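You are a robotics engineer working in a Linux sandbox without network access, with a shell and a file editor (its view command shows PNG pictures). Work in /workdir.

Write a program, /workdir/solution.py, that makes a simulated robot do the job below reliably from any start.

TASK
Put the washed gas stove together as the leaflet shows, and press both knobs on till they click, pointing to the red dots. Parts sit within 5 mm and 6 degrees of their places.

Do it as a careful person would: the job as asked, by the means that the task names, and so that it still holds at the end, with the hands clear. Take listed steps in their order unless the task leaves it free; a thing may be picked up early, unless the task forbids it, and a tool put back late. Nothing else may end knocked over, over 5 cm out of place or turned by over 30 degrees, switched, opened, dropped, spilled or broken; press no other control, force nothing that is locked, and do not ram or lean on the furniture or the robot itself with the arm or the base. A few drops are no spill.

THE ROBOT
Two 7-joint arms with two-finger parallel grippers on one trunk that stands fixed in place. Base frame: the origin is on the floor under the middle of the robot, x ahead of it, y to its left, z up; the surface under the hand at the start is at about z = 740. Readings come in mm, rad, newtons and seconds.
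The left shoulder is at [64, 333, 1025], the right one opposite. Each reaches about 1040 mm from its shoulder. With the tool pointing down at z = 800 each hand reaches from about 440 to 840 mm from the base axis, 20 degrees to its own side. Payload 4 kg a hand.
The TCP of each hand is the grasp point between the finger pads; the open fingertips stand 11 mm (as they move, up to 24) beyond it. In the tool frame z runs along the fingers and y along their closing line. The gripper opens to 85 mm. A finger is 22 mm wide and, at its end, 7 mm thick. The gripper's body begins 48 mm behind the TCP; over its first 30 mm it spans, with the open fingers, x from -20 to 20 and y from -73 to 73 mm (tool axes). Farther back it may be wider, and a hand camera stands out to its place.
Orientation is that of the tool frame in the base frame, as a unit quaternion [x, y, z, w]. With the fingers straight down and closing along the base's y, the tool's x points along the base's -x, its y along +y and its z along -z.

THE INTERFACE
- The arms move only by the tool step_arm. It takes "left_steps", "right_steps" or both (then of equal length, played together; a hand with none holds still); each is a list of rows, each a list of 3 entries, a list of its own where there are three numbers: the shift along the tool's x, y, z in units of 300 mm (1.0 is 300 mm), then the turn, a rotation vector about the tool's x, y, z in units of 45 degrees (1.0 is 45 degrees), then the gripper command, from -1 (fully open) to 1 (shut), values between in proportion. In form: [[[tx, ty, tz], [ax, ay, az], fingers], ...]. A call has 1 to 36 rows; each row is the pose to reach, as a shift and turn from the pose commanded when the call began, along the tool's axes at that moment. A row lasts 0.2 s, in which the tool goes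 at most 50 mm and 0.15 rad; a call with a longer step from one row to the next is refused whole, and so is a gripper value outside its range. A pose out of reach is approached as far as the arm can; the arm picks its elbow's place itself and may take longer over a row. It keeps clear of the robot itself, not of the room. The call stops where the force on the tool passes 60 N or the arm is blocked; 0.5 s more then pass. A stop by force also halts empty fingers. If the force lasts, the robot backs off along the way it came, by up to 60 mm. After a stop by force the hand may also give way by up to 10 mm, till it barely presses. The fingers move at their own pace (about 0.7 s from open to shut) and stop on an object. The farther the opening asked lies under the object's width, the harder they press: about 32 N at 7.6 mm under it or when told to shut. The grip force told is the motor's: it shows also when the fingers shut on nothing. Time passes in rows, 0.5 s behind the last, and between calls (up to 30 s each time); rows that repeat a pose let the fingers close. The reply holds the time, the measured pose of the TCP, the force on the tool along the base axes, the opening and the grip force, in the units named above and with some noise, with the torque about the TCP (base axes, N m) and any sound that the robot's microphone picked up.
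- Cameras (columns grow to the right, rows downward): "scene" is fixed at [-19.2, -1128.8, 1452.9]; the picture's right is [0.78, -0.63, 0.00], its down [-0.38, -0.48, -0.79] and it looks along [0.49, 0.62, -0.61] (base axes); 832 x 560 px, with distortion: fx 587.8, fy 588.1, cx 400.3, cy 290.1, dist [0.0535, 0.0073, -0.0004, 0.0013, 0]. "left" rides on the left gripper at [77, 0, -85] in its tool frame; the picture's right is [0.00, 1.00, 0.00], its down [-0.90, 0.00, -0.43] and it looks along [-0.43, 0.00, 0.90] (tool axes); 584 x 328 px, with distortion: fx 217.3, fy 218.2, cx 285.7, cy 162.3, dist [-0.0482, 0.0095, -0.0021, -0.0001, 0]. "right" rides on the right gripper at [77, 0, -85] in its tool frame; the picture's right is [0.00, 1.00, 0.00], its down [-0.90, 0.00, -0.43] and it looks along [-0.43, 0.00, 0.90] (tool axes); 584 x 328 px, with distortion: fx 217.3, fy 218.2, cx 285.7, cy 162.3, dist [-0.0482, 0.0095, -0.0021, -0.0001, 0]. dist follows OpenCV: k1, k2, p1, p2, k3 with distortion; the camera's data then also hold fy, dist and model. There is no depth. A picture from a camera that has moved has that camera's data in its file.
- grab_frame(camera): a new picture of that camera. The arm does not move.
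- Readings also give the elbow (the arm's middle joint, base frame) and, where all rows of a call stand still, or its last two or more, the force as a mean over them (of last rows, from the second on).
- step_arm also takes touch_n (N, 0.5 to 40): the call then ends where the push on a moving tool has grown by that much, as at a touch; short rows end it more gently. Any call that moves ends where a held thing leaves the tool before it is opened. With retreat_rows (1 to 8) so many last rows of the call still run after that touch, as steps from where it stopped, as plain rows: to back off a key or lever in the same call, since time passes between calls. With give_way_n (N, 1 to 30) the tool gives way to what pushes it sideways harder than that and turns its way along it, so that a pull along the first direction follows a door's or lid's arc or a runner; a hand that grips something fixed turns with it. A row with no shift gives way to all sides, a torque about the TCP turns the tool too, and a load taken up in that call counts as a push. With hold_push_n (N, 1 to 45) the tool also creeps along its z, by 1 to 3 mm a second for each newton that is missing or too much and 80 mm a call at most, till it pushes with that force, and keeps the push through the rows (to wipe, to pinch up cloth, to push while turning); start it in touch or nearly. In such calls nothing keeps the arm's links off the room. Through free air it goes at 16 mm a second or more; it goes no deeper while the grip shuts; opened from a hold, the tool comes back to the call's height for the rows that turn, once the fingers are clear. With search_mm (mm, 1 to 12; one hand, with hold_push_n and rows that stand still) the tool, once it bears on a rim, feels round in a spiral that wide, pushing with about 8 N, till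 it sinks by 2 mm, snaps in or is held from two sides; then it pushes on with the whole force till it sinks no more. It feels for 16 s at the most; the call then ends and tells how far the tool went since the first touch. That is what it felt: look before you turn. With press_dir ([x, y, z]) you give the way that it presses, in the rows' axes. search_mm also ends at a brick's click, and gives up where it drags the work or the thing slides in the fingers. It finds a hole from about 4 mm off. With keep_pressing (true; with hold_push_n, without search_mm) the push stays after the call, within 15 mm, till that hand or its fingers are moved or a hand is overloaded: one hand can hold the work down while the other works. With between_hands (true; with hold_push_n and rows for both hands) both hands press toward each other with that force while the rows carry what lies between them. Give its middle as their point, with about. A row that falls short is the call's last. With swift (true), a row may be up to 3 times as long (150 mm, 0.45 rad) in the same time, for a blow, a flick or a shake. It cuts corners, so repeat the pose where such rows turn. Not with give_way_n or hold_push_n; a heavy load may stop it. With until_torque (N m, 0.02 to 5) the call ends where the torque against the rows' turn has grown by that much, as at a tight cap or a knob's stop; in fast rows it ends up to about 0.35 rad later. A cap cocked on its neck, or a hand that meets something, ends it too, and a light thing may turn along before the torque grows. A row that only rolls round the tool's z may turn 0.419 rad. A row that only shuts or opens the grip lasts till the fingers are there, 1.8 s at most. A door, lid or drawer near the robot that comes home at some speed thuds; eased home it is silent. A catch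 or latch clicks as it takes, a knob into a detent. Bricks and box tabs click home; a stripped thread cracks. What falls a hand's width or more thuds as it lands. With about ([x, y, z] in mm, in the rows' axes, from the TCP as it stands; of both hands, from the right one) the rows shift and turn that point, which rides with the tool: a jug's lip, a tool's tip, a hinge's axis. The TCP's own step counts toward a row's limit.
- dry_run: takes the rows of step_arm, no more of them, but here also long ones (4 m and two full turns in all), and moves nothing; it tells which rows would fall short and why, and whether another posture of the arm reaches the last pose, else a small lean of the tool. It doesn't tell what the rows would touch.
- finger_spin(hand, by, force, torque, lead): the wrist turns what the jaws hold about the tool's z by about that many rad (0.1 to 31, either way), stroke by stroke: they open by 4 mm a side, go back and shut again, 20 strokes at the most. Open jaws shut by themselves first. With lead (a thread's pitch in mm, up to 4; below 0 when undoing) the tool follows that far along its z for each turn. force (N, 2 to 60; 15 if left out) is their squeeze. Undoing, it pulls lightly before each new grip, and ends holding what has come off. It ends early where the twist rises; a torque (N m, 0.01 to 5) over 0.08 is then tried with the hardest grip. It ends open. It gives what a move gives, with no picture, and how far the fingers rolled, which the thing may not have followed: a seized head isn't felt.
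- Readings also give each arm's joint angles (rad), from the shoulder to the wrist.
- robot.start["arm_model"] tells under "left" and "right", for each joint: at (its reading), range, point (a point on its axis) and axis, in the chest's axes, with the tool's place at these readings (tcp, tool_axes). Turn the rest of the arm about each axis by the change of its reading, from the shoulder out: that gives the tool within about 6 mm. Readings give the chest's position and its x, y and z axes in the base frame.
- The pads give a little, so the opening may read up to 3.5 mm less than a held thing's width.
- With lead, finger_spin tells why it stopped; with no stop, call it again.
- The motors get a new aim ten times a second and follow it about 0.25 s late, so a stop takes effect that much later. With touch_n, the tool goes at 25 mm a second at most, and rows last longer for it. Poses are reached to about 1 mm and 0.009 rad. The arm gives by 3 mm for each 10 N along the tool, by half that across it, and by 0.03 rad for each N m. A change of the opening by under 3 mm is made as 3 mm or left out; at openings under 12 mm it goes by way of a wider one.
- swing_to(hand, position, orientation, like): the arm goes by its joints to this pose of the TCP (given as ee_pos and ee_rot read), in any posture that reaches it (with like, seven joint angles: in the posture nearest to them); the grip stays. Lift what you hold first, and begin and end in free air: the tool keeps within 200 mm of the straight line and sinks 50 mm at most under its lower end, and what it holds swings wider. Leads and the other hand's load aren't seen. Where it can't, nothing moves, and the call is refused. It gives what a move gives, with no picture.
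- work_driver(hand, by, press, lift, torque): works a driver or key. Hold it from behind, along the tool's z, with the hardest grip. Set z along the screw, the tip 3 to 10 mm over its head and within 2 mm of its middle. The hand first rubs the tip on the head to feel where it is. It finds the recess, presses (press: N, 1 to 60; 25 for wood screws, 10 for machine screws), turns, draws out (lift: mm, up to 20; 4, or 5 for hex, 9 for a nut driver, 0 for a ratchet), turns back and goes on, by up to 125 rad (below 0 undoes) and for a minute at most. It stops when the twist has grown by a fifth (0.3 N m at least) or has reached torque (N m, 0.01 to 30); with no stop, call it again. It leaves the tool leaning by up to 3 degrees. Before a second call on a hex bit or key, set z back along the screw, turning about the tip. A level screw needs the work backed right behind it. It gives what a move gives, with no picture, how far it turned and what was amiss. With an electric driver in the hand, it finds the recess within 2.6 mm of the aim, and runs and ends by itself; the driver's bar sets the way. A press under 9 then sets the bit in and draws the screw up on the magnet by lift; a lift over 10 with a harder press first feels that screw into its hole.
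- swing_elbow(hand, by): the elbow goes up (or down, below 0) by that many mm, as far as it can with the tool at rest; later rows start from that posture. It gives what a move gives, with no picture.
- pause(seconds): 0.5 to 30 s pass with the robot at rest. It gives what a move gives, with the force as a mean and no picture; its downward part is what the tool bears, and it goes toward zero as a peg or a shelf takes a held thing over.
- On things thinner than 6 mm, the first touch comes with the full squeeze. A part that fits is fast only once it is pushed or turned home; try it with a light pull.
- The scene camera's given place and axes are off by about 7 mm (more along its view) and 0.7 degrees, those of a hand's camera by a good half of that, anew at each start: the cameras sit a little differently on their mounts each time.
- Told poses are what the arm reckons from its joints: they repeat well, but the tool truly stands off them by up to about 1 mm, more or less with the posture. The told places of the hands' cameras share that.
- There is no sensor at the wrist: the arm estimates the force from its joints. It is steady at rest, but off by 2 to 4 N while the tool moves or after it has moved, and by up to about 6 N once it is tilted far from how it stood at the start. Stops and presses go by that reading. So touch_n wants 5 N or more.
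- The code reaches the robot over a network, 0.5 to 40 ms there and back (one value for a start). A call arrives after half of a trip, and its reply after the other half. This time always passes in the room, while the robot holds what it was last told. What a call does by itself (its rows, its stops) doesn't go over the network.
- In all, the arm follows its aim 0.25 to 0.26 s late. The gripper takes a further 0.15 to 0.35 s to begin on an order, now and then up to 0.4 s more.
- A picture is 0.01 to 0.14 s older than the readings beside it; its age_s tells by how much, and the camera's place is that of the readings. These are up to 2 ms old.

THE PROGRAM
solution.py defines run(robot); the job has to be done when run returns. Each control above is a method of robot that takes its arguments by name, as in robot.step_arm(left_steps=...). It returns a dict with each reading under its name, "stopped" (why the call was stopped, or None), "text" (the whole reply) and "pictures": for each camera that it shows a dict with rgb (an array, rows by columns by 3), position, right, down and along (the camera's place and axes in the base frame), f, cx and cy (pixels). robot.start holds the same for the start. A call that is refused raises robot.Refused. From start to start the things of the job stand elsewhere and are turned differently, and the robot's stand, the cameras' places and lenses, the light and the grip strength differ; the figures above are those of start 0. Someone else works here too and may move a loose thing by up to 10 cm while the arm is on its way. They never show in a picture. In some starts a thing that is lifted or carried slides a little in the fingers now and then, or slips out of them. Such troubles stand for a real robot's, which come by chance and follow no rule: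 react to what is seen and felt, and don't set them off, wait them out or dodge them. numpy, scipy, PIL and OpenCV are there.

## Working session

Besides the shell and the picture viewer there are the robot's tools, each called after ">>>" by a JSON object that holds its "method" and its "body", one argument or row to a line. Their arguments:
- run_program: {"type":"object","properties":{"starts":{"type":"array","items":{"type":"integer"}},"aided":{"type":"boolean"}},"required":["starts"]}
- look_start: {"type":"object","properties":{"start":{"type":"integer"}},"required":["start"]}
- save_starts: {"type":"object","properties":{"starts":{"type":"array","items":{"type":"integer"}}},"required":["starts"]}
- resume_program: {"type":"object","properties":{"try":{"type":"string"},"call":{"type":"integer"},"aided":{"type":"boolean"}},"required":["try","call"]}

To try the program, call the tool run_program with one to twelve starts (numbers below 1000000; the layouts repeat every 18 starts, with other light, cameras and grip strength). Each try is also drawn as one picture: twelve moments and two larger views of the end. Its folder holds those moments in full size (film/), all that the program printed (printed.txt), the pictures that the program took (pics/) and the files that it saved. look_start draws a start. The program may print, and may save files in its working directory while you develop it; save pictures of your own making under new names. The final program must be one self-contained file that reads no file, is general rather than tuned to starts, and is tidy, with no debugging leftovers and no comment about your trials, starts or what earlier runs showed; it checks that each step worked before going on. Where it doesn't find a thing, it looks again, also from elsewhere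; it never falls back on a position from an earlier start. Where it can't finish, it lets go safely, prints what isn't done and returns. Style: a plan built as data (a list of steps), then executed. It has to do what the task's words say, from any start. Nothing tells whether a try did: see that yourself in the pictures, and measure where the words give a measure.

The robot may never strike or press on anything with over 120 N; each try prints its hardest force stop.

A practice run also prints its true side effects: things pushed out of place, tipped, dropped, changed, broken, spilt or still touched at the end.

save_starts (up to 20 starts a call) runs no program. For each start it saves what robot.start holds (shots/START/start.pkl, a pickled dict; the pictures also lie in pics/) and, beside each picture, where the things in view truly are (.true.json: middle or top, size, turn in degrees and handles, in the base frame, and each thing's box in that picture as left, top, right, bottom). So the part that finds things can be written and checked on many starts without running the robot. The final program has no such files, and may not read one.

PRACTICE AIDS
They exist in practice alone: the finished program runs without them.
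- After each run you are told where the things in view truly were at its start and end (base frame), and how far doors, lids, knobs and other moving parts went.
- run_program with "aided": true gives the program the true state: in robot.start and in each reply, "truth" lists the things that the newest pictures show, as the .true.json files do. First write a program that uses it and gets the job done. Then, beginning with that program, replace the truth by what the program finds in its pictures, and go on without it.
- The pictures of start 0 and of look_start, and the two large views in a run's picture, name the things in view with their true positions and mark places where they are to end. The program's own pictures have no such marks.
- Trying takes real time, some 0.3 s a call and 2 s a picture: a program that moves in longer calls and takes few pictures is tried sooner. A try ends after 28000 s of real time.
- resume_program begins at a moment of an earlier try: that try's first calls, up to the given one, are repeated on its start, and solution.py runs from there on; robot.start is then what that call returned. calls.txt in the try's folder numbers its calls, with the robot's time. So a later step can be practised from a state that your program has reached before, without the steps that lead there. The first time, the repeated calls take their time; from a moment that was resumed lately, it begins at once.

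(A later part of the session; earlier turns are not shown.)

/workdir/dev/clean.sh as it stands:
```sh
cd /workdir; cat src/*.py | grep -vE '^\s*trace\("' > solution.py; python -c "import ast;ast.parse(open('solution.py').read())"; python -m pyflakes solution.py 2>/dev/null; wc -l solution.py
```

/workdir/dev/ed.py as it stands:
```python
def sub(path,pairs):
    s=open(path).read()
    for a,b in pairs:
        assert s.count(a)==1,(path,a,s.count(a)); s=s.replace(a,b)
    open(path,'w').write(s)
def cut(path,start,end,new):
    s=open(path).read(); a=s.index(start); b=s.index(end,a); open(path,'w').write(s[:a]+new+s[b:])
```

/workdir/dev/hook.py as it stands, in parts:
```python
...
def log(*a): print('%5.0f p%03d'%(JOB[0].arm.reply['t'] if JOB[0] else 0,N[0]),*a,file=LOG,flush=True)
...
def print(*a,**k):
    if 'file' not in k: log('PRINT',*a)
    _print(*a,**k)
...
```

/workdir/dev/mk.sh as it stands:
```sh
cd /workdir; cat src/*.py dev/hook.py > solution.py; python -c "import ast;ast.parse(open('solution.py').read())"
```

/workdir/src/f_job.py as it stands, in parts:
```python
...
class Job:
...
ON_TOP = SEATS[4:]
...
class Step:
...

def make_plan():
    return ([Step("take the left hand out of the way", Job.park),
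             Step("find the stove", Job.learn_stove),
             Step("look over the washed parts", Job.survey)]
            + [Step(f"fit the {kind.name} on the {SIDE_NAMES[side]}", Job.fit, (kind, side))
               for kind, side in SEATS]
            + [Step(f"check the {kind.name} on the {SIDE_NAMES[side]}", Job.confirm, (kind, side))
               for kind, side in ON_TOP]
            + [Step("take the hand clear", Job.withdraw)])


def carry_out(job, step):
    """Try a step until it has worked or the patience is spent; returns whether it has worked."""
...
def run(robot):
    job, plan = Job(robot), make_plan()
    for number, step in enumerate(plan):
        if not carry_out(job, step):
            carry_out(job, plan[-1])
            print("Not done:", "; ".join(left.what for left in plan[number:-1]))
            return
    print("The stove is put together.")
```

```bash
cd /workdir && grep " over " runs/029_start102/log.txt | sed 's/burner //g' | cut -c1-260;  grep " over " runs/024_start48/log.txt | sed 's/burner //g' | cut -c1-260 | head -8; for d in runs/02[49]_start*; do echo -n "$(grep -c ' over ' $d/log.txt) "; done
```

```text
   35 p008 over [495.2  79.8 743.9] ['small cap 0.95 [432. 140. 744.]', 'knob 0.84 [646. 172. 744.]', 'pan support 0.80 [640.  36. 743.]', 'knob 0.75 [543. 167. 744.]', 'drip tray 0.74 [457.   7. 744.]']
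   46 p009 over [ 495.4 -760.2  743.9] ['large head 0.95 [ 492. -847.  745.]', 'large cap 0.92 [ 388. -814.  744.]', 'knob 0.92 [ 594. -874.  744.]', 'drip tray 0.87 [ 431. -685.  745.]', 'pan support 0.80 [ 608. -739.  744.]']
   57 p010 over [456.9   6.9 744.3] ['knob 0.81 [646. 172. 744.]', 'small cap 0.77 [431. 137. 744.]', 'small head 0.77 [541. 159. 744.]', 'drip tray 0.74 [456.   8. 743.]', 'pan support 0.54 [639.  35. 744.]']
   96 p017 over [ 431.1 -685.3  745. ] ['drip tray 0.95 [ 430. -685.  745.]', 'large head 0.94 [ 492. -847.  744.]', 'large cap 0.91 [ 387. -812.  744.]', 'knob 0.90 [ 594. -875.  743.]', 'pan support 0.58 [ 607. -739.  744.]']
  136 p024 over [ 491.8 -846.7  743.6] ['large cap 0.95 [ 387. -813.  744.]', 'large head 0.95 [ 492. -847.  744.]', 'knob 0.91 [ 594. -874.  743.]', 'pan support 0.81 [ 608. -739.  744.]']
  179 p031 over [540.7 158.7 743.6] ['small cap 0.94 [431. 140. 743.]', 'knob 0.88 [645. 171. 744.]', 'small head 0.83 [540. 158. 744.]', 'pan support 0.78 [640.  35. 743.]']
  216 p038 over [ 387.2 -813.4  743.8] ['large cap 0.91 [ 387. -814.  743.]', 'pan support 0.68 [ 608. -739.  744.]']
  257 p046 over [431.4 140.5 743.5] ['small cap 0.96 [431. 140. 743.]', 'pan support 0.76 [640.  35. 743.]']
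  297 p053 over [640.1  35.1 743.1] ['knob 0.86 [645. 172. 744.]', 'pan support 0.85 [640.  36. 743.]']
  340 p060 over [ 608.5 -739.4  743.5] ['knob 0.91 [ 594. -874.  743.]', 'pan support 0.81 [ 608. -739.  743.]']
  388 p067 over [645.1 172.1 743.6] ['knob 0.90 [645. 172. 743.]']
  417 p071 over [456.1   6.9 743.3] ['knob 0.91 [456.   7. 744.]']
  460 p078 over [ 593.7 -873.9  743.3] ['knob 0.90 [ 594. -874.  743.]']
  487 p082 over [ 429.9 -684.7  744. ] ['knob 0.85 [ 430. -685.  744.]']
   31 p008 over [494.7  78.9 743.4] ['small cap 0.97 [433. 138. 743.]', 'pan support 0.82 [640.  34. 743.]', 'drip tray 0.78 [457.   6. 744.]', 'knob 0.75 [646. 170. 743.]', 'small head 0.64 [541. 157. 744.]']
   42 p009 over [ 493.9 -761.1  743.4] ['large cap 0.98 [ 386. -814.  743.]', 'large head 0.96 [ 491. -847.  745.]', 'knob 0.93 [ 592. -875.  743.]', 'drip tray 0.89 [ 430. -686.  745.]', 'pan support 0.82 [ 607. -740.  743.]']
   51 p010 over [456.8   5.6 743.8] ['small head 0.80 [541. 158. 743.]', 'small cap 0.76 [432. 136. 743.]', 'drip tray 0.74 [456.   5. 744.]', 'pan support 0.61 [640.  34. 744.]']
   86 p017 over [ 429.6 -685.9  744.8] ['large cap 0.94 [ 386. -813.  744.]', 'drip tray 0.92 [ 429. -685.  744.]', 'large head 0.92 [ 490. -848.  744.]', 'knob 0.90 [ 593. -876.  743.]', 'pan support 0.58 [ 607. -740.  744.]']
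  123 p024 over [ 490.5 -847.7  743.6] ['large cap 0.96 [ 386. -814.  743.]', 'large head 0.94 [ 491. -848.  744.]', 'knob 0.93 [ 592. -875.  743.]', 'pan support 0.82 [ 607. -740.  744.]']
  163 p031 over [541.4 157.7 743.2] ['small cap 0.97 [432. 140. 743.]', 'knob 0.91 [646. 170. 743.]', 'small head 0.84 [541. 157. 744.]', 'pan support 0.82 [641.  34. 743.]']
  201 p038 over [ 385.5 -814.3  743.5] ['large cap 0.92 [ 385. -814.  743.]', 'pan support 0.60 [ 607. -741.  743.]']
  242 p046 over [431.9 139.6 743.1] ['small cap 0.98 [432. 139. 743.]', 'pan support 0.78 [641.  34. 743.]']
17 1 14 15 14 15 14 15 15 15 15 15 15 13 14 14 
```

```bash
cd /workdir && python - <<'EOF'
exec(open('dev/ed.py').read())
sub('src/f_job.py',[('''               for kind, side in ON_TOP]
            + [Step("take the hand clear", Job.withdraw)])
''','''               for kind, side in ON_TOP]
            + [LAST_STEP])
'''),
('''def make_plan():''','''LAST_STEP = Step("take the hand clear", Job.withdraw)


def make_plan():'''),
('''            carry_out(job, plan[-1])
            print("Not done:", "; ".join(left.what for left in plan[number:-1]))
''','''            undone = plan[number:-1] if carry_out(job, LAST_STEP) else plan[number:]
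            print("Not done:", "; ".join(left.what for left in undone) or "nothing")
''')])
EOF
sh dev/mk.sh; awk 'length>120{print FILENAME": "FNR": "length}' src/*.py; cat > dev/score.py <<'EOF'
# digest of the hook logs of a run
import sys,re,glob
for d in sorted(glob.glob(f'/workdir/runs/{sys.argv[1]}_start*')):
    L=open(d+'/log.txt').read().splitlines()
    seats=[(float(m[2]),m[1]) for l in L for m in [re.search(r' seat ([a-z ]+) (\d\.\d\d)',l)] if m]
    aims=[float(m[1]) for l in L for m in [re.search(r' aim (\d\.\d\d)',l)] if m]
    print(d[14:],'minseat',min(seats,default=None),'minaim',min(aims,default=None),'overs',sum(' over ' in l for l in L),'search',sum(' search ' in l for l in L))
    for l in L:
        if re.search('round|PRINT|thud',l) and 'put together' not in l: print('    ',re.sub(r' +',' ',l.replace('burner ',''))[:150])
EOF
```

```text
(no output)
```

>>> {"method": "run_program", "body": {
  "starts": [200,201,202,203,204,205,206,207,208,209,210,211]
}}

```text
start 200: the program ran to its end; ended at 518 s after 309 calls; force stops 0; side effects: none; picture: runs/030_start200/film.png
truly, at the start (base frame, mm): gas stove middle [450.0, -350.0, 784.0], turned -90.0 degrees; drip tray middle [332.0, -748.0, 750.0], turned -28.0 degrees; large burner head middle [466.0, -858.0, 757.0], turned -28.0 degrees; large brass burner cap middle [359.0, -881.0, 754.0], turned -28.0 degrees; pan support middle [513.0, -707.0, 770.0], turned -28.0 degrees; drip tray middle [386.0, 0.0, 750.0], turned -47.0 degrees; small burner head middle [486.0, 141.0, 757.0], turned -47.0 degrees; small brass burner cap middle [376.0, 135.0, 754.0], turned -47.0 degrees; pan support middle [572.0, 8.0, 770.0], turned -47.0 degrees; stove knob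 middle [568.0, -831.0, 756.0], turned -48.0 degrees; stove knob middle [591.0, 143.0, 756.0], turned -117.0 degrees; light blue tray middle [488.0, 56.0, 745.0], turned -92.0 degrees; leaflet middle [722.0, -354.0, 873.0], turned -86.0 degrees; blue glass cloth middle [381.0, 327.0, 760.0], its own corners [[422.0, 266.0, 753.0], [350.0, 303.0, 741.0], [343.0, 368.0, 741.0], [437.0, 340.0, 757.0]], 21% lying open
truly, at the end (base frame, mm): gas stove middle [450.0, -350.0, 784.0], turned -90.0 degrees; drip tray middle [475.0, -465.0, 821.0], turned -27.0 degrees; large burner head middle [475.0, -215.0, 830.0], turned -28.0 degrees; large brass burner cap middle [475.0, -215.0, 847.0], turned -28.0 degrees; pan support middle [476.0, -465.0, 841.0], turned -45.0 degrees; drip tray middle [475.0, -215.0, 821.0], turned -47.0 degrees; small burner head middle [474.0, -465.0, 830.0], turned -47.0 degrees; small brass burner cap middle [474.0, -465.0, 847.0], turned -47.0 degrees; pan support middle [475.0, -215.0, 841.0], turned -45.0 degrees; stove knob middle [352.0, -386.0, 829.0], turned -90.0 degrees; stove knob middle [352.0, -296.0, 829.0], turned -90.0 degrees; blue glass cloth middle [381.0, 327.0, 760.0], its own corners [[422.0, 266.0, 753.0], [350.0, 303.0, 741.0], [343.0, 368.0, 741.0], [437.0, 340.0, 757.0]], 21% lying open; leaflet middle [722.0, -354.0, 873.0], turned -86.0 degrees; red dishcloth middle [529.0, 338.0, 757.0], its own corners [[539.0, 346.0, 741.0], [503.0, 308.0, 741.0], [513.0, 406.0, 755.0], [588.0, 378.0, 741.0]], 21% lying open; blue tray middle [446.0, -775.0, 745.0], turned -73.0 degrees
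The stove is put together.

start 201: the program ran to its end; ended at 488 s after 290 calls; force stops 0; side effects: none; picture: runs/030_start201/film.png
truly, at the start (base frame, mm): gas stove middle [400.0, -350.0, 784.0], turned -90.0 degrees; drip tray middle [327.0, -698.0, 750.0], turned -49.0 degrees; large burner head middle [411.0, -850.0, 757.0], turned -49.0 degrees; large brass burner cap middle [302.0, -832.0, 754.0], turned -49.0 degrees; pan support middle [511.0, -727.0, 770.0], turned -49.0 degrees; drip tray middle [351.0, 6.0, 750.0], turned -43.0 degrees; small burner head middle [441.0, 154.0, 757.0], turned -43.0 degrees; small brass burner cap middle [331.0, 141.0, 754.0], turned -43.0 degrees; pan support middle [535.0, 28.0, 770.0], turned -43.0 degrees; stove knob middle [516.0, -862.0, 756.0], turned -69.0 degrees; stove knob middle [546.0, 163.0, 756.0], turned -113.0 degrees; blue tray middle [423.0, -765.0, 745.0], turned -94.0 degrees; light blue tray middle [449.0, 70.0, 745.0], turned -88.0 degrees; leaflet middle [699.0, -349.0, 873.0], turned -89.0 degrees
truly, at the end (base frame, mm): gas stove middle [400.0, -350.0, 784.0], turned -90.0 degrees; drip tray middle [425.0, -466.0, 821.0], turned -49.0 degrees; large burner head middle [425.0, -216.0, 830.0], turned -49.0 degrees; large brass burner cap middle [424.0, -217.0, 847.0], turned -49.0 degrees; pan support middle [425.0, -466.0, 841.0], turned -45.0 degrees; drip tray middle [425.0, -216.0, 821.0], turned -43.0 degrees; small burner head middle [425.0, -467.0, 830.0], turned -43.0 degrees; small brass burner cap middle [425.0, -467.0, 847.0], turned -43.0 degrees; pan support middle [426.0, -216.0, 841.0], turned -45.0 degrees; stove knob middle [302.0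, -386.0, 829.0], turned -90.0 degrees; stove knob middle [302.0, -296.0, 829.0], turned -90.0 degrees; blue glass cloth middle [331.0, 327.0, 760.0], its own corners [[372.0, 265.0, 753.0], [300.0, 303.0, 741.0], [293.0, 368.0, 741.0], [387.0, 340.0, 757.0]], 21% lying open; red dishcloth middle [479.0, 338.0, 757.0], its own corners [[489.0, 346.0, 741.0], [453.0, 308.0, 741.0], [463.0, 406.0, 755.0], [538.0, 378.0, 741.0]], 21% lying open; leaflet middle [699.0, -349.0, 873.0], turned -89.0 degrees; blue tray middle [423.0, -765.0, 745.0], turned -94.0 degrees
The stove is put together.

start 202: the program ran to its end; ended at 529 s after 311 calls; force stops 0; side effects: none; picture: runs/030_start202/film.png
truly, at the start (base frame, mm): gas stove middle [500.0, -351.0, 784.0], turned -90.0 degrees; drip tray middle [452.0, -677.0, 750.0], turned -50.0 degrees; large burner head middle [533.0, -830.0, 757.0], turned -50.0 degrees; large brass burner cap middle [425.0, -810.0, 754.0], turned -50.0 degrees; pan support middle [635.0, -709.0, 770.0], turned -50.0 degrees; drip tray middle [429.0, 7.0, 750.0], turned -44.0 degrees; small burner head middle [521.0, 154.0, 757.0], turned -44.0 degrees; small brass burner cap middle [411.0, 142.0, 754.0], turned -44.0 degrees; pan support middle [614.0, 27.0, 770.0], turned -44.0 degrees; stove knob middle [638.0, -845.0, 756.0], turned -70.0 degrees; stove knob middle [626.0, 162.0, 756.0], turned -114.0 degrees; blue tray middle [546.0, -746.0, 745.0], turned -95.0 degrees; light blue tray middle [528.0, 70.0, 745.0], turned -89.0 degrees
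truly, at the end (base frame, mm): gas stove middle [500.0, -351.0, 784.0], turned -90.0 degrees; drip tray middle [525.0, -467.0, 821.0], turned -45.0 degrees; large burner head middle [524.0, -217.0, 830.0], turned -50.0 degrees; large brass burner cap middle [524.0, -217.0, 847.0], turned -50.0 degrees; pan support middle [523.0, -467.0, 841.0], turned -45.0 degrees; drip tray middle [525.0, -216.0, 821.0], turned -43.0 degrees; small burner head middle [525.0, -467.0, 830.0], turned -43.0 degrees; small brass burner cap middle [525.0, -468.0, 847.0], turned -43.0 degrees; pan support middle [526.0, -216.0, 841.0], turned -45.0 degrees; stove knob middle [402.0, -386.0, 829.0], turned -90.0 degrees; stove knob middle [402.0, -296.0, 829.0], turned -90.0 degrees; blue glass cloth middle [431.0, 327.0, 760.0], its own corners [[472.0, 265.0, 753.0], [401.0, 303.0, 741.0], [393.0, 368.0, 741.0], [487.0, 340.0, 757.0]], 21% lying open; blue tray middle [546.0, -746.0, 745.0], turned -95.0 degrees; leaflet middle [793.0, -332.0, 873.0], turned -90.0 degrees; red dishcloth middle [579.0, 338.0, 757.0], its own corners [[589.0, 346.0, 741.0], [553.0, 308.0, 741.0], [563.0, 406.0, 755.0], [638.0, 378.0, 741.0]], 21% lying open
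The stove is put together.

start 203: the program ran to its end; ended at 524 s after 313 calls; force stops 0; side effects: none; picture: runs/030_start203/film.png
truly, at the start (base frame, mm): gas stove middle [450.0, -350.0, 784.0], turned -90.0 degrees; drip tray middle [408.0, -678.0, 750.0], turned -49.0 degrees; large burner head middle [493.0, -829.0, 757.0], turned -49.0 degrees; large brass burner cap middle [384.0, -812.0, 754.0], turned -49.0 degrees; pan support middle [591.0, -705.0, 770.0], turned -49.0 degrees; drip tray middle [495.0, -24.0, 750.0], turned -41.0 degrees; small burner head middle [579.0, 127.0, 757.0], turned -41.0 degrees; small brass burner cap middle [470.0, 109.0, 754.0], turned -41.0 degrees; pan support middle [678.0, 4.0, 770.0], turned -41.0 degrees; stove knob middle [598.0, -840.0, 756.0], turned -69.0 degrees; stove knob middle [683.0, 140.0, 756.0], turned -111.0 degrees; light blue tray middle [590.0, 43.0, 745.0], turned -86.0 degrees; leaflet middle [747.0, -360.0, 873.0], turned -89.0 degrees
truly, at the end (base frame, mm): gas stove middle [450.0, -350.0, 784.0], turned -90.0 degrees; drip tray middle [476.0, -466.0, 821.0], turned -49.0 degrees; large burner head middle [475.0, -216.0, 830.0], turned -51.0 degrees; large brass burner cap middle [476.0, -217.0, 847.0], turned -49.0 degrees; pan support middle [475.0, -465.0, 841.0], turned -45.0 degrees; drip tray middle [475.0, -216.0, 821.0], turned -42.0 degrees; small burner head middle [475.0, -466.0, 830.0], turned -41.0 degrees; small brass burner cap middle [476.0, -467.0, 847.0], turned -41.0 degrees; pan support middle [476.0, -216.0, 841.0], turned -45.0 degrees; stove knob middle [352.0, -386.0, 829.0], turned -90.0 degrees; stove knob middle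 [352.0, -296.0, 829.0], turned -91.0 degrees; blue glass cloth middle [381.0, 327.0, 760.0], its own corners [[422.0, 266.0, 753.0], [350.0, 303.0, 741.0], [343.0, 368.0, 741.0], [437.0, 340.0, 757.0]], 21% lying open; red dishcloth middle [529.0, 338.0, 757.0], its own corners [[539.0, 346.0, 741.0], [503.0, 308.0, 741.0], [513.0, 406.0, 755.0], [588.0, 378.0, 741.0]], 21% lying open; blue tray middle [504.0, -744.0, 745.0], turned -94.0 degrees; leaflet middle [747.0, -360.0, 873.0], turned -89.0 degrees
The stove is put together.

start 204: the program ran to its end; ended at 614 s after 348 calls; force stops 0; side effects: none; picture: runs/030_start204/film.png
truly, at the start (base frame, mm): gas stove middle [400.0, -351.0, 784.0], turned -90.0 degrees; drip tray middle [367.0, -686.0, 750.0], turned -52.0 degrees; large burner head middle [445.0, -841.0, 757.0], turned -52.0 degrees; large brass burner cap middle [337.0, -818.0, 754.0], turned -52.0 degrees; pan support middle [550.0, -722.0, 770.0], turned -52.0 degrees; drip tray middle [452.0, -19.0, 750.0], turned -38.0 degrees; small burner head middle [530.0, 136.0, 757.0], turned -38.0 degrees; small brass burner cap middle [421.0, 113.0, 754.0], turned -38.0 degrees; pan support middle [634.0, 17.0, 770.0], turned -38.0 degrees; stove knob middle [549.0, -858.0, 756.0], turned -72.0 degrees; stove knob middle [633.0, 153.0, 756.0], turned -108.0 degrees; leaflet middle [678.0, -357.0, 873.0], turned -94.0 degrees; blue tray middle [460.0, -757.0, 745.0], turned -97.0 degrees; light blue tray middle [544.0, 52.0, 745.0], turned -83.0 degrees
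truly, at the end (base frame, mm): gas stove middle [400.0, -351.0, 784.0], turned -90.0 degrees; drip tray middle [426.0, -466.0, 821.0], turned -53.0 degrees; large burner head middle [425.0, -216.0, 830.0], turned -52.0 degrees; large brass burner cap middle [424.0, -217.0, 847.0], turned -49.0 degrees; pan support middle [426.0, -466.0, 841.0], turned -45.0 degrees; drip tray middle [425.0, -215.0, 821.0], turned -37.0 degrees; small burner head middle [425.0, -466.0, 830.0], turned -39.0 degrees; small brass burner cap middle [424.0, -467.0, 847.0], turned -38.0 degrees; pan support middle [426.0, -215.0, 841.0], turned -45.0 degrees; stove knob middle [302.0, -386.0, 829.0], turned -90.0 degrees; stove knob middle [302.0, -296.0, 829.0], turned -90.0 degrees; blue glass cloth middle [331.0, 327.0, 760.0], its own corners [[372.0, 265.0, 753.0], [301.0, 303.0, 741.0], [293.0, 368.0, 741.0], [387.0, 340.0, 757.0]], 21% lying open; red dishcloth middle [479.0, 338.0, 757.0], its own corners [[489.0, 346.0, 741.0], [453.0, 308.0, 741.0], [463.0, 406.0, 755.0], [538.0, 378.0, 741.0]], 21% lying open; leaflet middle [678.0, -357.0, 873.0], turned -94.0 degrees; blue tray middle [460.0, -757.0, 745.0], turned -97.0 degrees
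fit the knob on the left: the knob did not go down on its seat
The stove is put together.

start 205: the program ran to its end; ended at 524 s after 320 calls; force stops 0; side effects: none; picture: runs/030_start205/film.png
truly, at the start (base frame, mm): gas stove middle [450.0, -401.0, 784.0], turned -90.0 degrees; drip tray middle [371.0, -788.0, 750.0], turned -32.0 degrees; large burner head middle [496.0, -907.0, 757.0], turned -32.0 degrees; large brass burner cap middle [387.0, -923.0, 754.0], turned -32.0 degrees; pan support middle [554.0, -760.0, 770.0], turned -32.0 degrees; drip tray middle [436.0, -42.0, 750.0], turned -42.0 degrees; small burner head middle [525.0, 107.0, 757.0], turned -42.0 degrees; small brass burner cap middle [415.0, 92.0, 754.0], turned -42.0 degrees; pan support middle [620.0, -19.0, 770.0], turned -42.0 degrees; stove knob middle [600.0, -888.0, 756.0], turned -52.0 degrees; stove knob middle [629.0, 117.0, 756.0], turned -112.0 degrees; light blue tray middle [534.0, 23.0, 745.0], turned -87.0 degrees
truly, at the end (base frame, mm): gas stove middle [450.0, -401.0, 784.0], turned -90.0 degrees; drip tray middle [474.0, -516.0, 821.0], turned -32.0 degrees; large burner head middle [474.0, -266.0, 830.0], turned -16.0 degrees; large brass burner cap middle [473.0, -266.0, 847.0], turned -30.0 degrees; pan support middle [475.0, -516.0, 841.0], turned -45.0 degrees; drip tray middle [474.0, -266.0, 821.0], turned -42.0 degrees; small burner head middle [475.0, -517.0, 830.0], turned -42.0 degrees; small brass burner cap middle [474.0, -518.0, 847.0], turned -42.0 degrees; pan support middle [475.0, -266.0, 841.0], turned -44.0 degrees; stove knob middle [352.0, -436.0, 829.0], turned -90.0 degrees; stove knob middle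 [352.0, -346.0, 829.0], turned -89.0 degrees; blue glass cloth middle [381.0, 277.0, 760.0], its own corners [[422.0, 215.0, 753.0], [351.0, 253.0, 741.0], [343.0, 318.0, 741.0], [437.0, 290.0, 757.0]], 21% lying open; leaflet middle [720.0, -381.0, 873.0], turned -85.0 degrees; red dishcloth middle [529.0, 288.0, 757.0], its own corners [[539.0, 296.0, 741.0], [503.0, 258.0, 741.0], [513.0, 356.0, 755.0], [588.0, 328.0, 741.0]], 21% lying open; blue tray middle [482.0, -823.0, 745.0], turned -77.0 degrees
The stove is put together.

start 206: the program ran to its end; ended at 528 s after 308 calls; force stops 0; side effects: none; picture: runs/030_start206/film.png
truly, at the start (base frame, mm): gas stove middle [400.0, -401.0, 784.0], turned -90.0 degrees; drip tray middle [288.0, -794.0, 750.0], turned -28.0 degrees; large burner head middle [421.0, -904.0, 757.0], turned -28.0 degrees; large brass burner cap middle [313.0, -927.0, 754.0], turned -28.0 degrees; pan support middle [469.0, -754.0, 770.0], turned -28.0 degrees; drip tray middle [403.0, -27.0, 750.0], turned -48.0 degrees; small burner head middle [506.0, 113.0, 757.0], turned -48.0 degrees; small brass burner cap middle [396.0, 109.0, 754.0], turned -48.0 degrees; pan support middle [589.0, -22.0, 770.0], turned -48.0 degrees; stove knob middle [523.0, -878.0, 756.0], turned -48.0 degrees; stove knob middle [611.0, 112.0, 756.0], turned -118.0 degrees; light blue tray middle [506.0, 27.0, 745.0], turned -93.0 degrees; blue tray middle [401.0, -822.0, 745.0], turned -73.0 degrees; leaflet middle [678.0, -397.0, 873.0], turned -91.0 degrees
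truly, at the end (base frame, mm): gas stove middle [400.0, -401.0, 784.0], turned -90.0 degrees; drip tray middle [424.0, -515.0, 821.0], turned -29.0 degrees; large burner head middle [425.0, -266.0, 830.0], turned -28.0 degrees; large brass burner cap middle [424.0, -266.0, 847.0], turned -28.0 degrees; pan support middle [425.0, -515.0, 841.0], turned -45.0 degrees; drip tray middle [424.0, -266.0, 821.0], turned -49.0 degrees; small burner head middle [425.0, -517.0, 830.0], turned -48.0 degrees; small brass burner cap middle [425.0, -518.0, 847.0], turned -48.0 degrees; pan support middle [424.0, -266.0, 841.0], turned -45.0 degrees; stove knob middle [302.0, -436.0, 829.0], turned -89.0 degrees; stove knob middle [302.0, -346.0, 829.0], turned -89.0 degrees; blue glass cloth middle [331.0, 277.0, 760.0], its own corners [[372.0, 215.0, 753.0], [301.0, 253.0, 741.0], [293.0, 318.0, 741.0], [387.0, 290.0, 757.0]], 21% lying open; red dishcloth middle [479.0, 288.0, 757.0], its own corners [[489.0, 296.0, 741.0], [453.0, 258.0, 741.0], [463.0, 356.0, 755.0], [538.0, 328.0, 741.0]], 21% lying open; leaflet middle [678.0, -397.0, 873.0], turned -91.0 degrees; blue tray middle [401.0, -822.0, 745.0], turned -73.0 degrees
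The stove is put together.

start 207: the program ran to its end; ended at 544 s after 320 calls; force stops 0; side effects: none; picture: runs/030_start207/film.png
truly, at the start (base frame, mm): gas stove middle [400.0, -451.0, 784.0], turned -90.0 degrees; drip tray middle [388.0, -785.0, 750.0], turned -52.0 degrees; large burner head middle [465.0, -940.0, 757.0], turned -52.0 degrees; large brass burner cap middle [357.0, -917.0, 754.0], turned -52.0 degrees; pan support middle [570.0, -821.0, 770.0], turned -52.0 degrees; drip tray middle [354.0, -79.0, 750.0], turned -55.0 degrees; small burner head middle [473.0, 46.0, 757.0], turned -55.0 degrees; small brass burner cap middle [363.0, 56.0, 754.0], turned -55.0 degrees; pan support middle [539.0, -98.0, 770.0], turned -55.0 degrees; stove knob middle [569.0, -957.0, 756.0], turned -72.0 degrees; stove knob middle [578.0, 32.0, 756.0], turned -125.0 degrees; light blue tray middle [463.0, -38.0, 745.0], turned -100.0 degrees; green tea towel middle [640.0, 219.0, 760.0], its own corners [[711.0, 229.0, 741.0], [598.0, 242.0, 741.0], [620.0, 144.0, 755.0], [695.0, 129.0, 743.0]], 17% lying open; red dishcloth middle [479.0, 238.0, 757.0], its own corners [[489.0, 246.0, 741.0], [453.0, 208.0, 741.0], [463.0, 306.0, 755.0], [538.0, 278.0, 741.0]], 21% lying open
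truly, at the end (base frame, mm): gas stove middle [400.0, -451.0, 784.0], turned -90.0 degrees; drip tray middle [425.0, -566.0, 821.0], turned -52.0 degrees; large burner head middle [424.0, -316.0, 830.0], turned -52.0 degrees; large brass burner cap middle [423.0, -317.0, 847.0], turned -48.0 degrees; pan support middle [425.0, -567.0, 841.0], turned -45.0 degrees; drip tray middle [425.0, -317.0, 821.0], turned -56.0 degrees; small burner head middle [425.0, -566.0, 830.0], turned -55.0 degrees; small brass burner cap middle [425.0, -567.0, 847.0], turned -55.0 degrees; pan support middle [426.0, -317.0, 841.0], turned -45.0 degrees; stove knob middle [302.0, -486.0, 829.0], turned -90.0 degrees; stove knob middle [302.0, -396.0, 829.0], turned -90.0 degrees; blue glass cloth middle [331.0, 227.0, 760.0], its own corners [[372.0, 165.0, 753.0], [301.0, 203.0, 741.0], [293.0, 268.0, 741.0], [387.0, 240.0, 757.0]], 21% lying open; leaflet middle [674.0, -449.0, 873.0], turned -88.0 degrees; red dishcloth middle [479.0, 238.0, 757.0], its own corners [[489.0, 246.0, 741.0], [453.0, 208.0, 741.0], [463.0, 306.0, 755.0], [538.0, 278.0, 741.0]], 21% lying open; blue tray middle [480.0, -856.0, 745.0], turned -97.0 degrees
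The stove is put together.

start 208: the program ran to its end; ended at 536 s after 316 calls; force stops 0; side effects: none; picture: runs/030_start208/film.png
truly, at the start (base frame, mm): gas stove middle [450.0, -400.0, 784.0], turned -90.0 degrees; drip tray middle [396.0, -772.0, 750.0], turned -39.0 degrees; large burner head middle [506.0, -906.0, 757.0], turned -39.0 degrees; large brass burner cap middle [396.0, -908.0, 754.0], turned -39.0 degrees; pan support middle [582.0, -767.0, 770.0], turned -39.0 degrees; drip tray middle [465.0, -53.0, 750.0], turned -44.0 degrees; small burner head middle [556.0, 94.0, 757.0], turned -44.0 degrees; small brass burner cap middle [447.0, 81.0, 754.0], turned -44.0 degrees; pan support middle [649.0, -34.0, 770.0], turned -44.0 degrees; stove knob middle [611.0, -899.0, 756.0], turned -59.0 degrees; stove knob middle [661.0, 101.0, 756.0], turned -114.0 degrees; light blue tray middle [563.0, 9.0, 745.0], turned -89.0 degrees; blue glass cloth middle [381.0, 277.0, 760.0], its own corners [[422.0, 216.0, 753.0], [351.0, 253.0, 741.0], [343.0, 318.0, 741.0], [437.0, 290.0, 757.0]], 21% lying open; red dishcloth middle [529.0, 288.0, 757.0], its own corners [[539.0, 296.0, 741.0], [503.0, 258.0, 741.0], [513.0, 356.0, 755.0], [588.0, 328.0, 741.0]], 21% lying open
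truly, at the end (base frame, mm): gas stove middle [450.0, -400.0, 784.0], turned -90.0 degrees; drip tray middle [475.0, -516.0, 821.0], turned -40.0 degrees; large burner head middle [475.0, -267.0, 830.0], turned -24.0 degrees; large brass burner cap middle [475.0, -268.0, 847.0], turned -39.0 degrees; pan support middle [476.0, -516.0, 841.0], turned -45.0 degrees; drip tray middle [475.0, -266.0, 821.0], turned -44.0 degrees; small burner head middle [475.0, -517.0, 830.0], turned -44.0 degrees; small brass burner cap middle [475.0, -518.0, 847.0], turned -44.0 degrees; pan support middle [474.0, -265.0, 841.0], turned -45.0 degrees; stove knob middle [352.0, -436.0, 829.0], turned -90.0 degrees; stove knob middle [352.0, -346.0, 829.0], turned -90.0 degrees; blue glass cloth middle [381.0, 277.0, 760.0], its own corners [[422.0, 216.0, 753.0], [351.0, 253.0, 741.0], [343.0, 318.0, 741.0], [437.0, 290.0, 757.0]], 21% lying open; leaflet middle [740.0, -401.0, 873.0], turned -93.0 degrees; red dishcloth middle [529.0, 288.0, 757.0], its own corners [[539.0, 296.0, 741.0], [503.0, 258.0, 741.0], [513.0, 356.0, 755.0], [588.0, 328.0, 741.0]], 21% lying open; blue tray middle [502.0, -821.0, 745.0], turned -84.0 degrees
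The stove is put together.

start 209: the program ran to its end; ended at 525 s after 311 calls; force stops 0; side effects: none; picture: runs/030_start209/film.png
truly, at the start (base frame, mm): gas stove middle [450.0, -401.0, 784.0], turned -90.0 degrees; drip tray middle [387.0, -780.0, 750.0], turned -42.0 degrees; large burner head middle [489.0, -919.0, 757.0], turned -42.0 degrees; large brass burner cap middle [379.0, -915.0, 754.0], turned -42.0 degrees; pan support middle [572.0, -784.0, 770.0], turned -42.0 degrees; drip tray middle [412.0, -42.0, 750.0], turned -46.0 degrees; small burner head middle [511.0, 101.0, 757.0], turned -46.0 degrees; small brass burner cap middle [401.0, 94.0, 754.0], turned -46.0 degrees; pan support middle [598.0, -32.0, 770.0], turned -46.0 degrees; stove knob middle [595.0, -918.0, 756.0], turned -62.0 degrees; stove knob middle [616.0, 103.0, 756.0], turned -116.0 degrees; light blue tray middle [514.0, 16.0, 745.0], turned -91.0 degrees; leaflet middle [721.0, -415.0, 873.0], turned -88.0 degrees
truly, at the end (base frame, mm): gas stove middle [450.0, -401.0, 784.0], turned -90.0 degrees; drip tray middle [475.0, -515.0, 821.0], turned -41.0 degrees; large burner head middle [475.0, -266.0, 830.0], turned -27.0 degrees; large brass burner cap middle [474.0, -266.0, 847.0], turned -41.0 degrees; pan support middle [475.0, -515.0, 841.0], turned -45.0 degrees; drip tray middle [474.0, -266.0, 821.0], turned -46.0 degrees; small burner head middle [474.0, -516.0, 830.0], turned -46.0 degrees; small brass burner cap middle [473.0, -517.0, 847.0], turned -46.0 degrees; pan support middle [476.0, -266.0, 841.0], turned -45.0 degrees; stove knob middle [352.0, -436.0, 829.0], turned -90.0 degrees; stove knob middle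 [352.0, -346.0, 829.0], turned -90.0 degrees; blue glass cloth middle [381.0, 277.0, 760.0], its own corners [[422.0, 215.0, 753.0], [351.0, 253.0, 741.0], [343.0, 318.0, 741.0], [437.0, 290.0, 757.0]], 21% lying open; leaflet middle [721.0, -415.0, 873.0], turned -88.0 degrees; red dishcloth middle [529.0, 288.0, 757.0], its own corners [[539.0, 296.0, 741.0], [503.0, 258.0, 741.0], [513.0, 356.0, 755.0], [588.0, 328.0, 741.0]], 21% lying open; blue tray middle [490.0, -834.0, 745.0], turned -87.0 degrees
The stove is put together.

start 210: the program ran to its end; ended at 518 s after 305 calls; force stops 0; side effects: none; picture: runs/030_start210/film.png
truly, at the start (base frame, mm): gas stove middle [450.0, -351.0, 784.0], turned -90.0 degrees; drip tray middle [430.0, -686.0, 750.0], turned -57.0 degrees; large burner head middle [491.0, -848.0, 757.0], turned -57.0 degrees; large brass burner cap middle [386.0, -814.0, 754.0], turned -57.0 degrees; pan support middle [607.0, -740.0, 770.0], turned -57.0 degrees; drip tray middle [457.0, 6.0, 750.0], turned -41.0 degrees; small burner head middle [541.0, 157.0, 757.0], turned -41.0 degrees; small brass burner cap middle [432.0, 139.0, 754.0], turned -41.0 degrees; pan support middle [640.0, 34.0, 770.0], turned -41.0 degrees; stove knob middle [593.0, -875.0, 756.0], turned -77.0 degrees; stove knob middle [645.0, 170.0, 756.0], turned -111.0 degrees; light blue tray middle [552.0, 73.0, 745.0], turned -86.0 degrees; leaflet middle [730.0, -311.0, 873.0], turned -89.0 degrees; blue glass cloth middle [381.0, 327.0, 760.0], its own corners [[422.0, 265.0, 753.0], [351.0, 303.0, 741.0], [343.0, 368.0, 741.0], [437.0, 340.0, 757.0]], 21% lying open; blue tray middle [514.0, -766.0, 745.0], turned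 -102.0 degrees
truly, at the end (base frame, mm): gas stove middle [450.0, -351.0, 784.0], turned -90.0 degrees; drip tray middle [475.0, -466.0, 821.0], turned -59.0 degrees; large burner head middle [474.0, -216.0, 830.0], turned -57.0 degrees; large brass burner cap middle [474.0, -217.0, 847.0], turned -57.0 degrees; pan support middle [476.0, -466.0, 841.0], turned -44.0 degrees; drip tray middle [475.0, -216.0, 821.0], turned -41.0 degrees; small burner head middle [474.0, -466.0, 830.0], turned -41.0 degrees; small brass burner cap middle [475.0, -467.0, 847.0], turned -41.0 degrees; pan support middle [475.0, -215.0, 841.0], turned -46.0 degrees; stove knob middle [352.0, -386.0, 829.0], turned -90.0 degrees; stove knob middle [352.0, -296.0, 829.0], turned -90.0 degrees; blue glass cloth middle [381.0, 327.0, 760.0], its own corners [[422.0, 265.0, 753.0], [351.0, 303.0, 741.0], [343.0, 368.0, 741.0], [437.0, 340.0, 757.0]], 21% lying open; red dishcloth middle [529.0, 338.0, 757.0], its own corners [[539.0, 346.0, 741.0], [503.0, 308.0, 741.0], [513.0, 406.0, 755.0], [588.0, 378.0, 741.0]], 21% lying open; leaflet middle [730.0, -311.0, 873.0], turned -89.0 degrees; blue tray middle [514.0, -766.0, 745.0], turned -102.0 degrees
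The stove is put together.

start 211: the program ran to its end; ended at 527 s after 309 calls; force stops 0; side effects: none; picture: runs/030_start211/film.png
truly, at the start (base frame, mm): gas stove middle [450.0, -351.0, 784.0], turned -90.0 degrees; drip tray middle [378.0, -698.0, 750.0], turned -42.0 degrees; large burner head middle [480.0, -838.0, 757.0], turned -42.0 degrees; large brass burner cap middle [370.0, -834.0, 754.0], turned -42.0 degrees; pan support middle [563.0, -703.0, 770.0], turned -42.0 degrees; drip tray middle [484.0, -17.0, 750.0], turned -40.0 degrees; small burner head middle [565.0, 136.0, 757.0], turned -40.0 degrees; small brass burner cap middle [456.0, 116.0, 754.0], turned -40.0 degrees; pan support middle [667.0, 15.0, 770.0], turned -40.0 degrees; stove knob middle [585.0, -837.0, 756.0], turned -62.0 degrees; stove knob middle [669.0, 151.0, 756.0], turned -110.0 degrees; leaflet middle [712.0, -337.0, 873.0], turned -84.0 degrees; light blue tray middle [578.0, 52.0, 745.0], turned -85.0 degrees; blue tray middle [481.0, -753.0, 745.0], turned -87.0 degrees
truly, at the end (base frame, mm): gas stove middle [450.0, -351.0, 784.0], turned -90.0 degrees; drip tray middle [476.0, -466.0, 821.0], turned -41.0 degrees; large burner head middle [474.0, -216.0, 830.0], turned -42.0 degrees; large brass burner cap middle [474.0, -216.0, 847.0], turned -43.0 degrees; pan support middle [477.0, -466.0, 841.0], turned -45.0 degrees; drip tray middle [475.0, -216.0, 821.0], turned -39.0 degrees; small burner head middle [475.0, -466.0, 830.0], turned -40.0 degrees; small brass burner cap middle [474.0, -467.0, 847.0], turned -40.0 degrees; pan support middle [474.0, -216.0, 841.0], turned -45.0 degrees; stove knob middle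 [352.0, -386.0, 829.0], turned -90.0 degrees; stove knob middle [352.0, -296.0, 829.0], turned -90.0 degrees; blue glass cloth middle [381.0, 327.0, 760.0], its own corners [[422.0, 265.0, 753.0], [351.0, 303.0, 741.0], [343.0, 368.0, 741.0], [437.0, 340.0, 757.0]], 21% lying open; leaflet middle [712.0, -337.0, 873.0], turned -84.0 degrees; red dishcloth middle [529.0, 338.0, 757.0], its own corners [[539.0, 346.0, 741.0], [503.0, 308.0, 741.0], [513.0, 406.0, 755.0], [588.0, 378.0, 741.0]], 21% lying open; blue tray middle [481.0, -753.0, 745.0], turned -87.0 degrees
The stove is put together.
```

```bash
cd /workdir; python dev/score.py 030; grep -n -B12 -A22 "did not go down" runs/030_start204/log.txt | cut -c1-170; grep -h -B4 -A3 " search " runs/02[49]_start*/log.txt runs/030_start20[^4]/log.txt runs/030_start21*/log.txt | grep -E "aim|down|search|press" | cut -c1-150
```

```text
030_start200 minseat (0.71, 'pan support') minaim 0.68 overs 14 search 0
030_start201 minseat (0.71, 'pan support') minaim 0.75 overs 13 search 0
030_start202 minseat (0.72, 'pan support') minaim 0.6 overs 14 search 0
030_start203 minseat (0.69, 'pan support') minaim 0.55 overs 14 search 0
030_start204 minseat (0.71, 'pan support') minaim 0.64 overs 14 search 1
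      441 p077 PRINT fit the knob on the left: the knob did not go down on its seat
      467 p081 round knob [452.8 -19. 743.6] [('0.92', array([452.7, -18.9, 756.1]), 1)] []
030_start205 minseat (0.72, 'pan support') minaim 0.75 overs 14 search 0
030_start206 minseat (0.71, 'pan support') minaim 0.81 overs 14 search 1
030_start207 minseat (0.71, 'pan support') minaim 0.68 overs 14 search 0
030_start208 minseat (0.71, 'pan support') minaim 0.67 overs 14 search 0
030_start209 minseat (0.7, 'pan support') minaim 0.61 overs 14 search 0
030_start210 minseat (0.7, 'pan support') minaim 0.73 overs 14 search 0
030_start211 minseat (0.71, 'pan support') minaim 0.81 overs 14 search 0
90-  386 p070  load knob gap 34.4 
91-  404 p072 over [452.6 -19.6 743.8] ['knob 0.93 [453. -20. 745.]']
92-  404 p072 grasp knob (array([452.6, -20. , 783.8]), 28, 0)
93-  407 p073  size knob 0.92 [452.3 -20.  745.8] slant 1.5 
94-  414 p074  load knob gap 9.9 
95-  422 p075  load knob gap 9.9 
96-  424 p076  load knob gap 9.9 
97-  424 p076  aim 0.97 [0.2 0.1 0. ]
98-  429 p077  load knob gap 9.9 slide [-0.1  0.4 -0.8  0.   0.1  0. ]
99-  431 p077  down [ 0.2 -0.   5.7] [-1.5, -2.7, 3.0] : the force on the tool changed None yaw 0
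100-  438 p077  press [ 302.3 -298.1  863.2] [-1.8, -1.2, 2.7] None stopped in row 5 (right hand): it sank and bears again, or is held from two sides; the commanded pose 
101-  439 p077  search [ 0.  -1.8  6.1] [-2.0, -1.9, 0.8] None None yaw 0
102:  441 p077 PRINT fit the knob on the left: the knob did not go down on its seat
103-  467 p081 round knob [452.8 -19.  743.6] [('0.92', array([452.7, -18.9, 756.1]), 1)] []
104-  467 p081 grasp knob (array([452.3, -18.9, 783.4]), 29, 1)
105-  467 p081 grasp knob (array([452.3, -18.9, 783.4]), 29, 1)
106-  500 p082  size knob 0.91 [452.5 -19.1 745.1] slant 1.3 
107-  506 p083  load knob gap 9.9 
108-  514 p084  load knob gap 9.9 
109-  516 p085  load knob gap 9.9 
110-  516 p085  aim 0.99 [-0.  -0.2  0. ]
111-  519 p086  load knob gap 9.9 
112-  521 p086  down [-0.1 -0.   1.5] [-0.8, -1.4, -0.8] : the force on the tool changed None yaw 0
113-  524 p086   heard/stop snap None [ 301.9 -296.1  856.8]
114-  524 p086  press [ 301.9 -296.1  856.8] [-6.3, -1.4, 27.9] snap None gap 9.9
115-  531 p087  seat knob 0.93 [ 0.3 -0.4  0. ] 0.1 
116-  535 p088 over [ 549.1 -857.3  744.1] ['knob 0.93 [ 549. -858.  744.]']
117-  535 p088 grasp knob None
118-  535 p088 grasp knob (array([ 547.5, -858.1,  772.1]), 18, 8)
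119-  538 p089  size knob 0.92 [ 548.6 -857.7  745.5] slant 1.0 
120-  545 p090  load knob gap 36.0 
121-  562 p092 over [ 367.3 -685.1  743.5] ['knob 0.75 [ 367. -685.  745.]']
122-  562 p092 grasp knob (array([ 366.8, -685.5,  784. ]), 32, 0)
123-  565 p093  size knob 0.92 [ 366.7 -685.9  745.3] slant 2.3 
124-  572 p094  load knob gap 9.9 
  580 p097  aim 0.99 [0.2 0.4 0. ]
  584 p098  down [0.5 0.  9.8] [-0.4, -1.0, 0.7] : the force on the tool changed None yaw 0
  591 p098  press [ 301.3 -437.   858.5] [0.9, 0.2, 1.0] None stopped in row 5 (right hand): it sank and bears again, or is held from two sides; the c
  592 p098  search [-1.  -1.2  1.7] [1.0, 0.3, 0.6] None None yaw 0
  595 p098  press [ 301.5 -436.9  857.4] [-1.3, 3.2, 23.8] snap None gap 10.0
  436 p075  aim 0.96 [0.1 0.3 0. ]
  442 p076  down [ 0.4  0.4 10.3] [-0.3, -0.6, 1.9] : the force on the tool changed None yaw -0
  445 p076  press [ 352.6 -295.2  857.7] [0.4, -1.1, 1.9] None stopped in row 5 (right hand): it sank and bears again, or is held from two sides; the 
  446 p076  search [ 0.2 -0.3  1.6] [0.3, -1.0, 1.5] None None yaw 0
  448 p076  press [ 352.4 -295.5  856.6] [-5.7, -2.8, 25.9] snap None gap 10.0
  640 p099  aim 0.98 [0.3 0.2 0. ]
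  646 p100  down [0.2 0.  9.4] [-0.5, -0.6, -2.2] : the force on the tool changed None yaw 0
  654 p100  press [ 351.2 -385.6  858.9] [1.5, -2.0, -0.2] None stopped in row 5 (right hand): it sank and bears again, or is held from two sides; the
  655 p100  search [-1.3  0.8  1.8] [1.8, -2.2, -0.3] None None yaw 0
  657 p100  press [ 351.5 -385.8  857.3] [-2.0, -1.0, 26.3] snap None gap 10.1
  424 p074  aim 0.89 [ 0.4  1.6 -0. ]
  430 p075  down [ 0.6  0.2 10.1] [1.1, -0.7, -0.2] : the force on the tool changed None yaw 1
  433 p075  press [ 302.2 -345.6  857.9] [-0.2, 0.4, 2.4] None stopped in row 5 (right hand): it sank and bears again, or is held from two sides; the 
  434 p075  search [ 0.4 -0.1  1.7] [-0.2, 0.6, 1.6] None None yaw 1
  437 p075  press [ 301.8 -346.   856.5] [-4.9, 0.6, 26.0] snap None gap 9.9
```

```bash
cd /workdir && sh dev/clean.sh && grep -nE "trace\(\"|locals\(\)|open\(|pickle|truth|TODO" solution.py; cp solution.py dev/solution_v2.py; rm -rf /tmp/src_v2; cp -r src /tmp/src_v2; md5sum solution.py
```

```text
1272 solution.py
77503888040b84c4f313af7f32e1fd4b  solution.py
```

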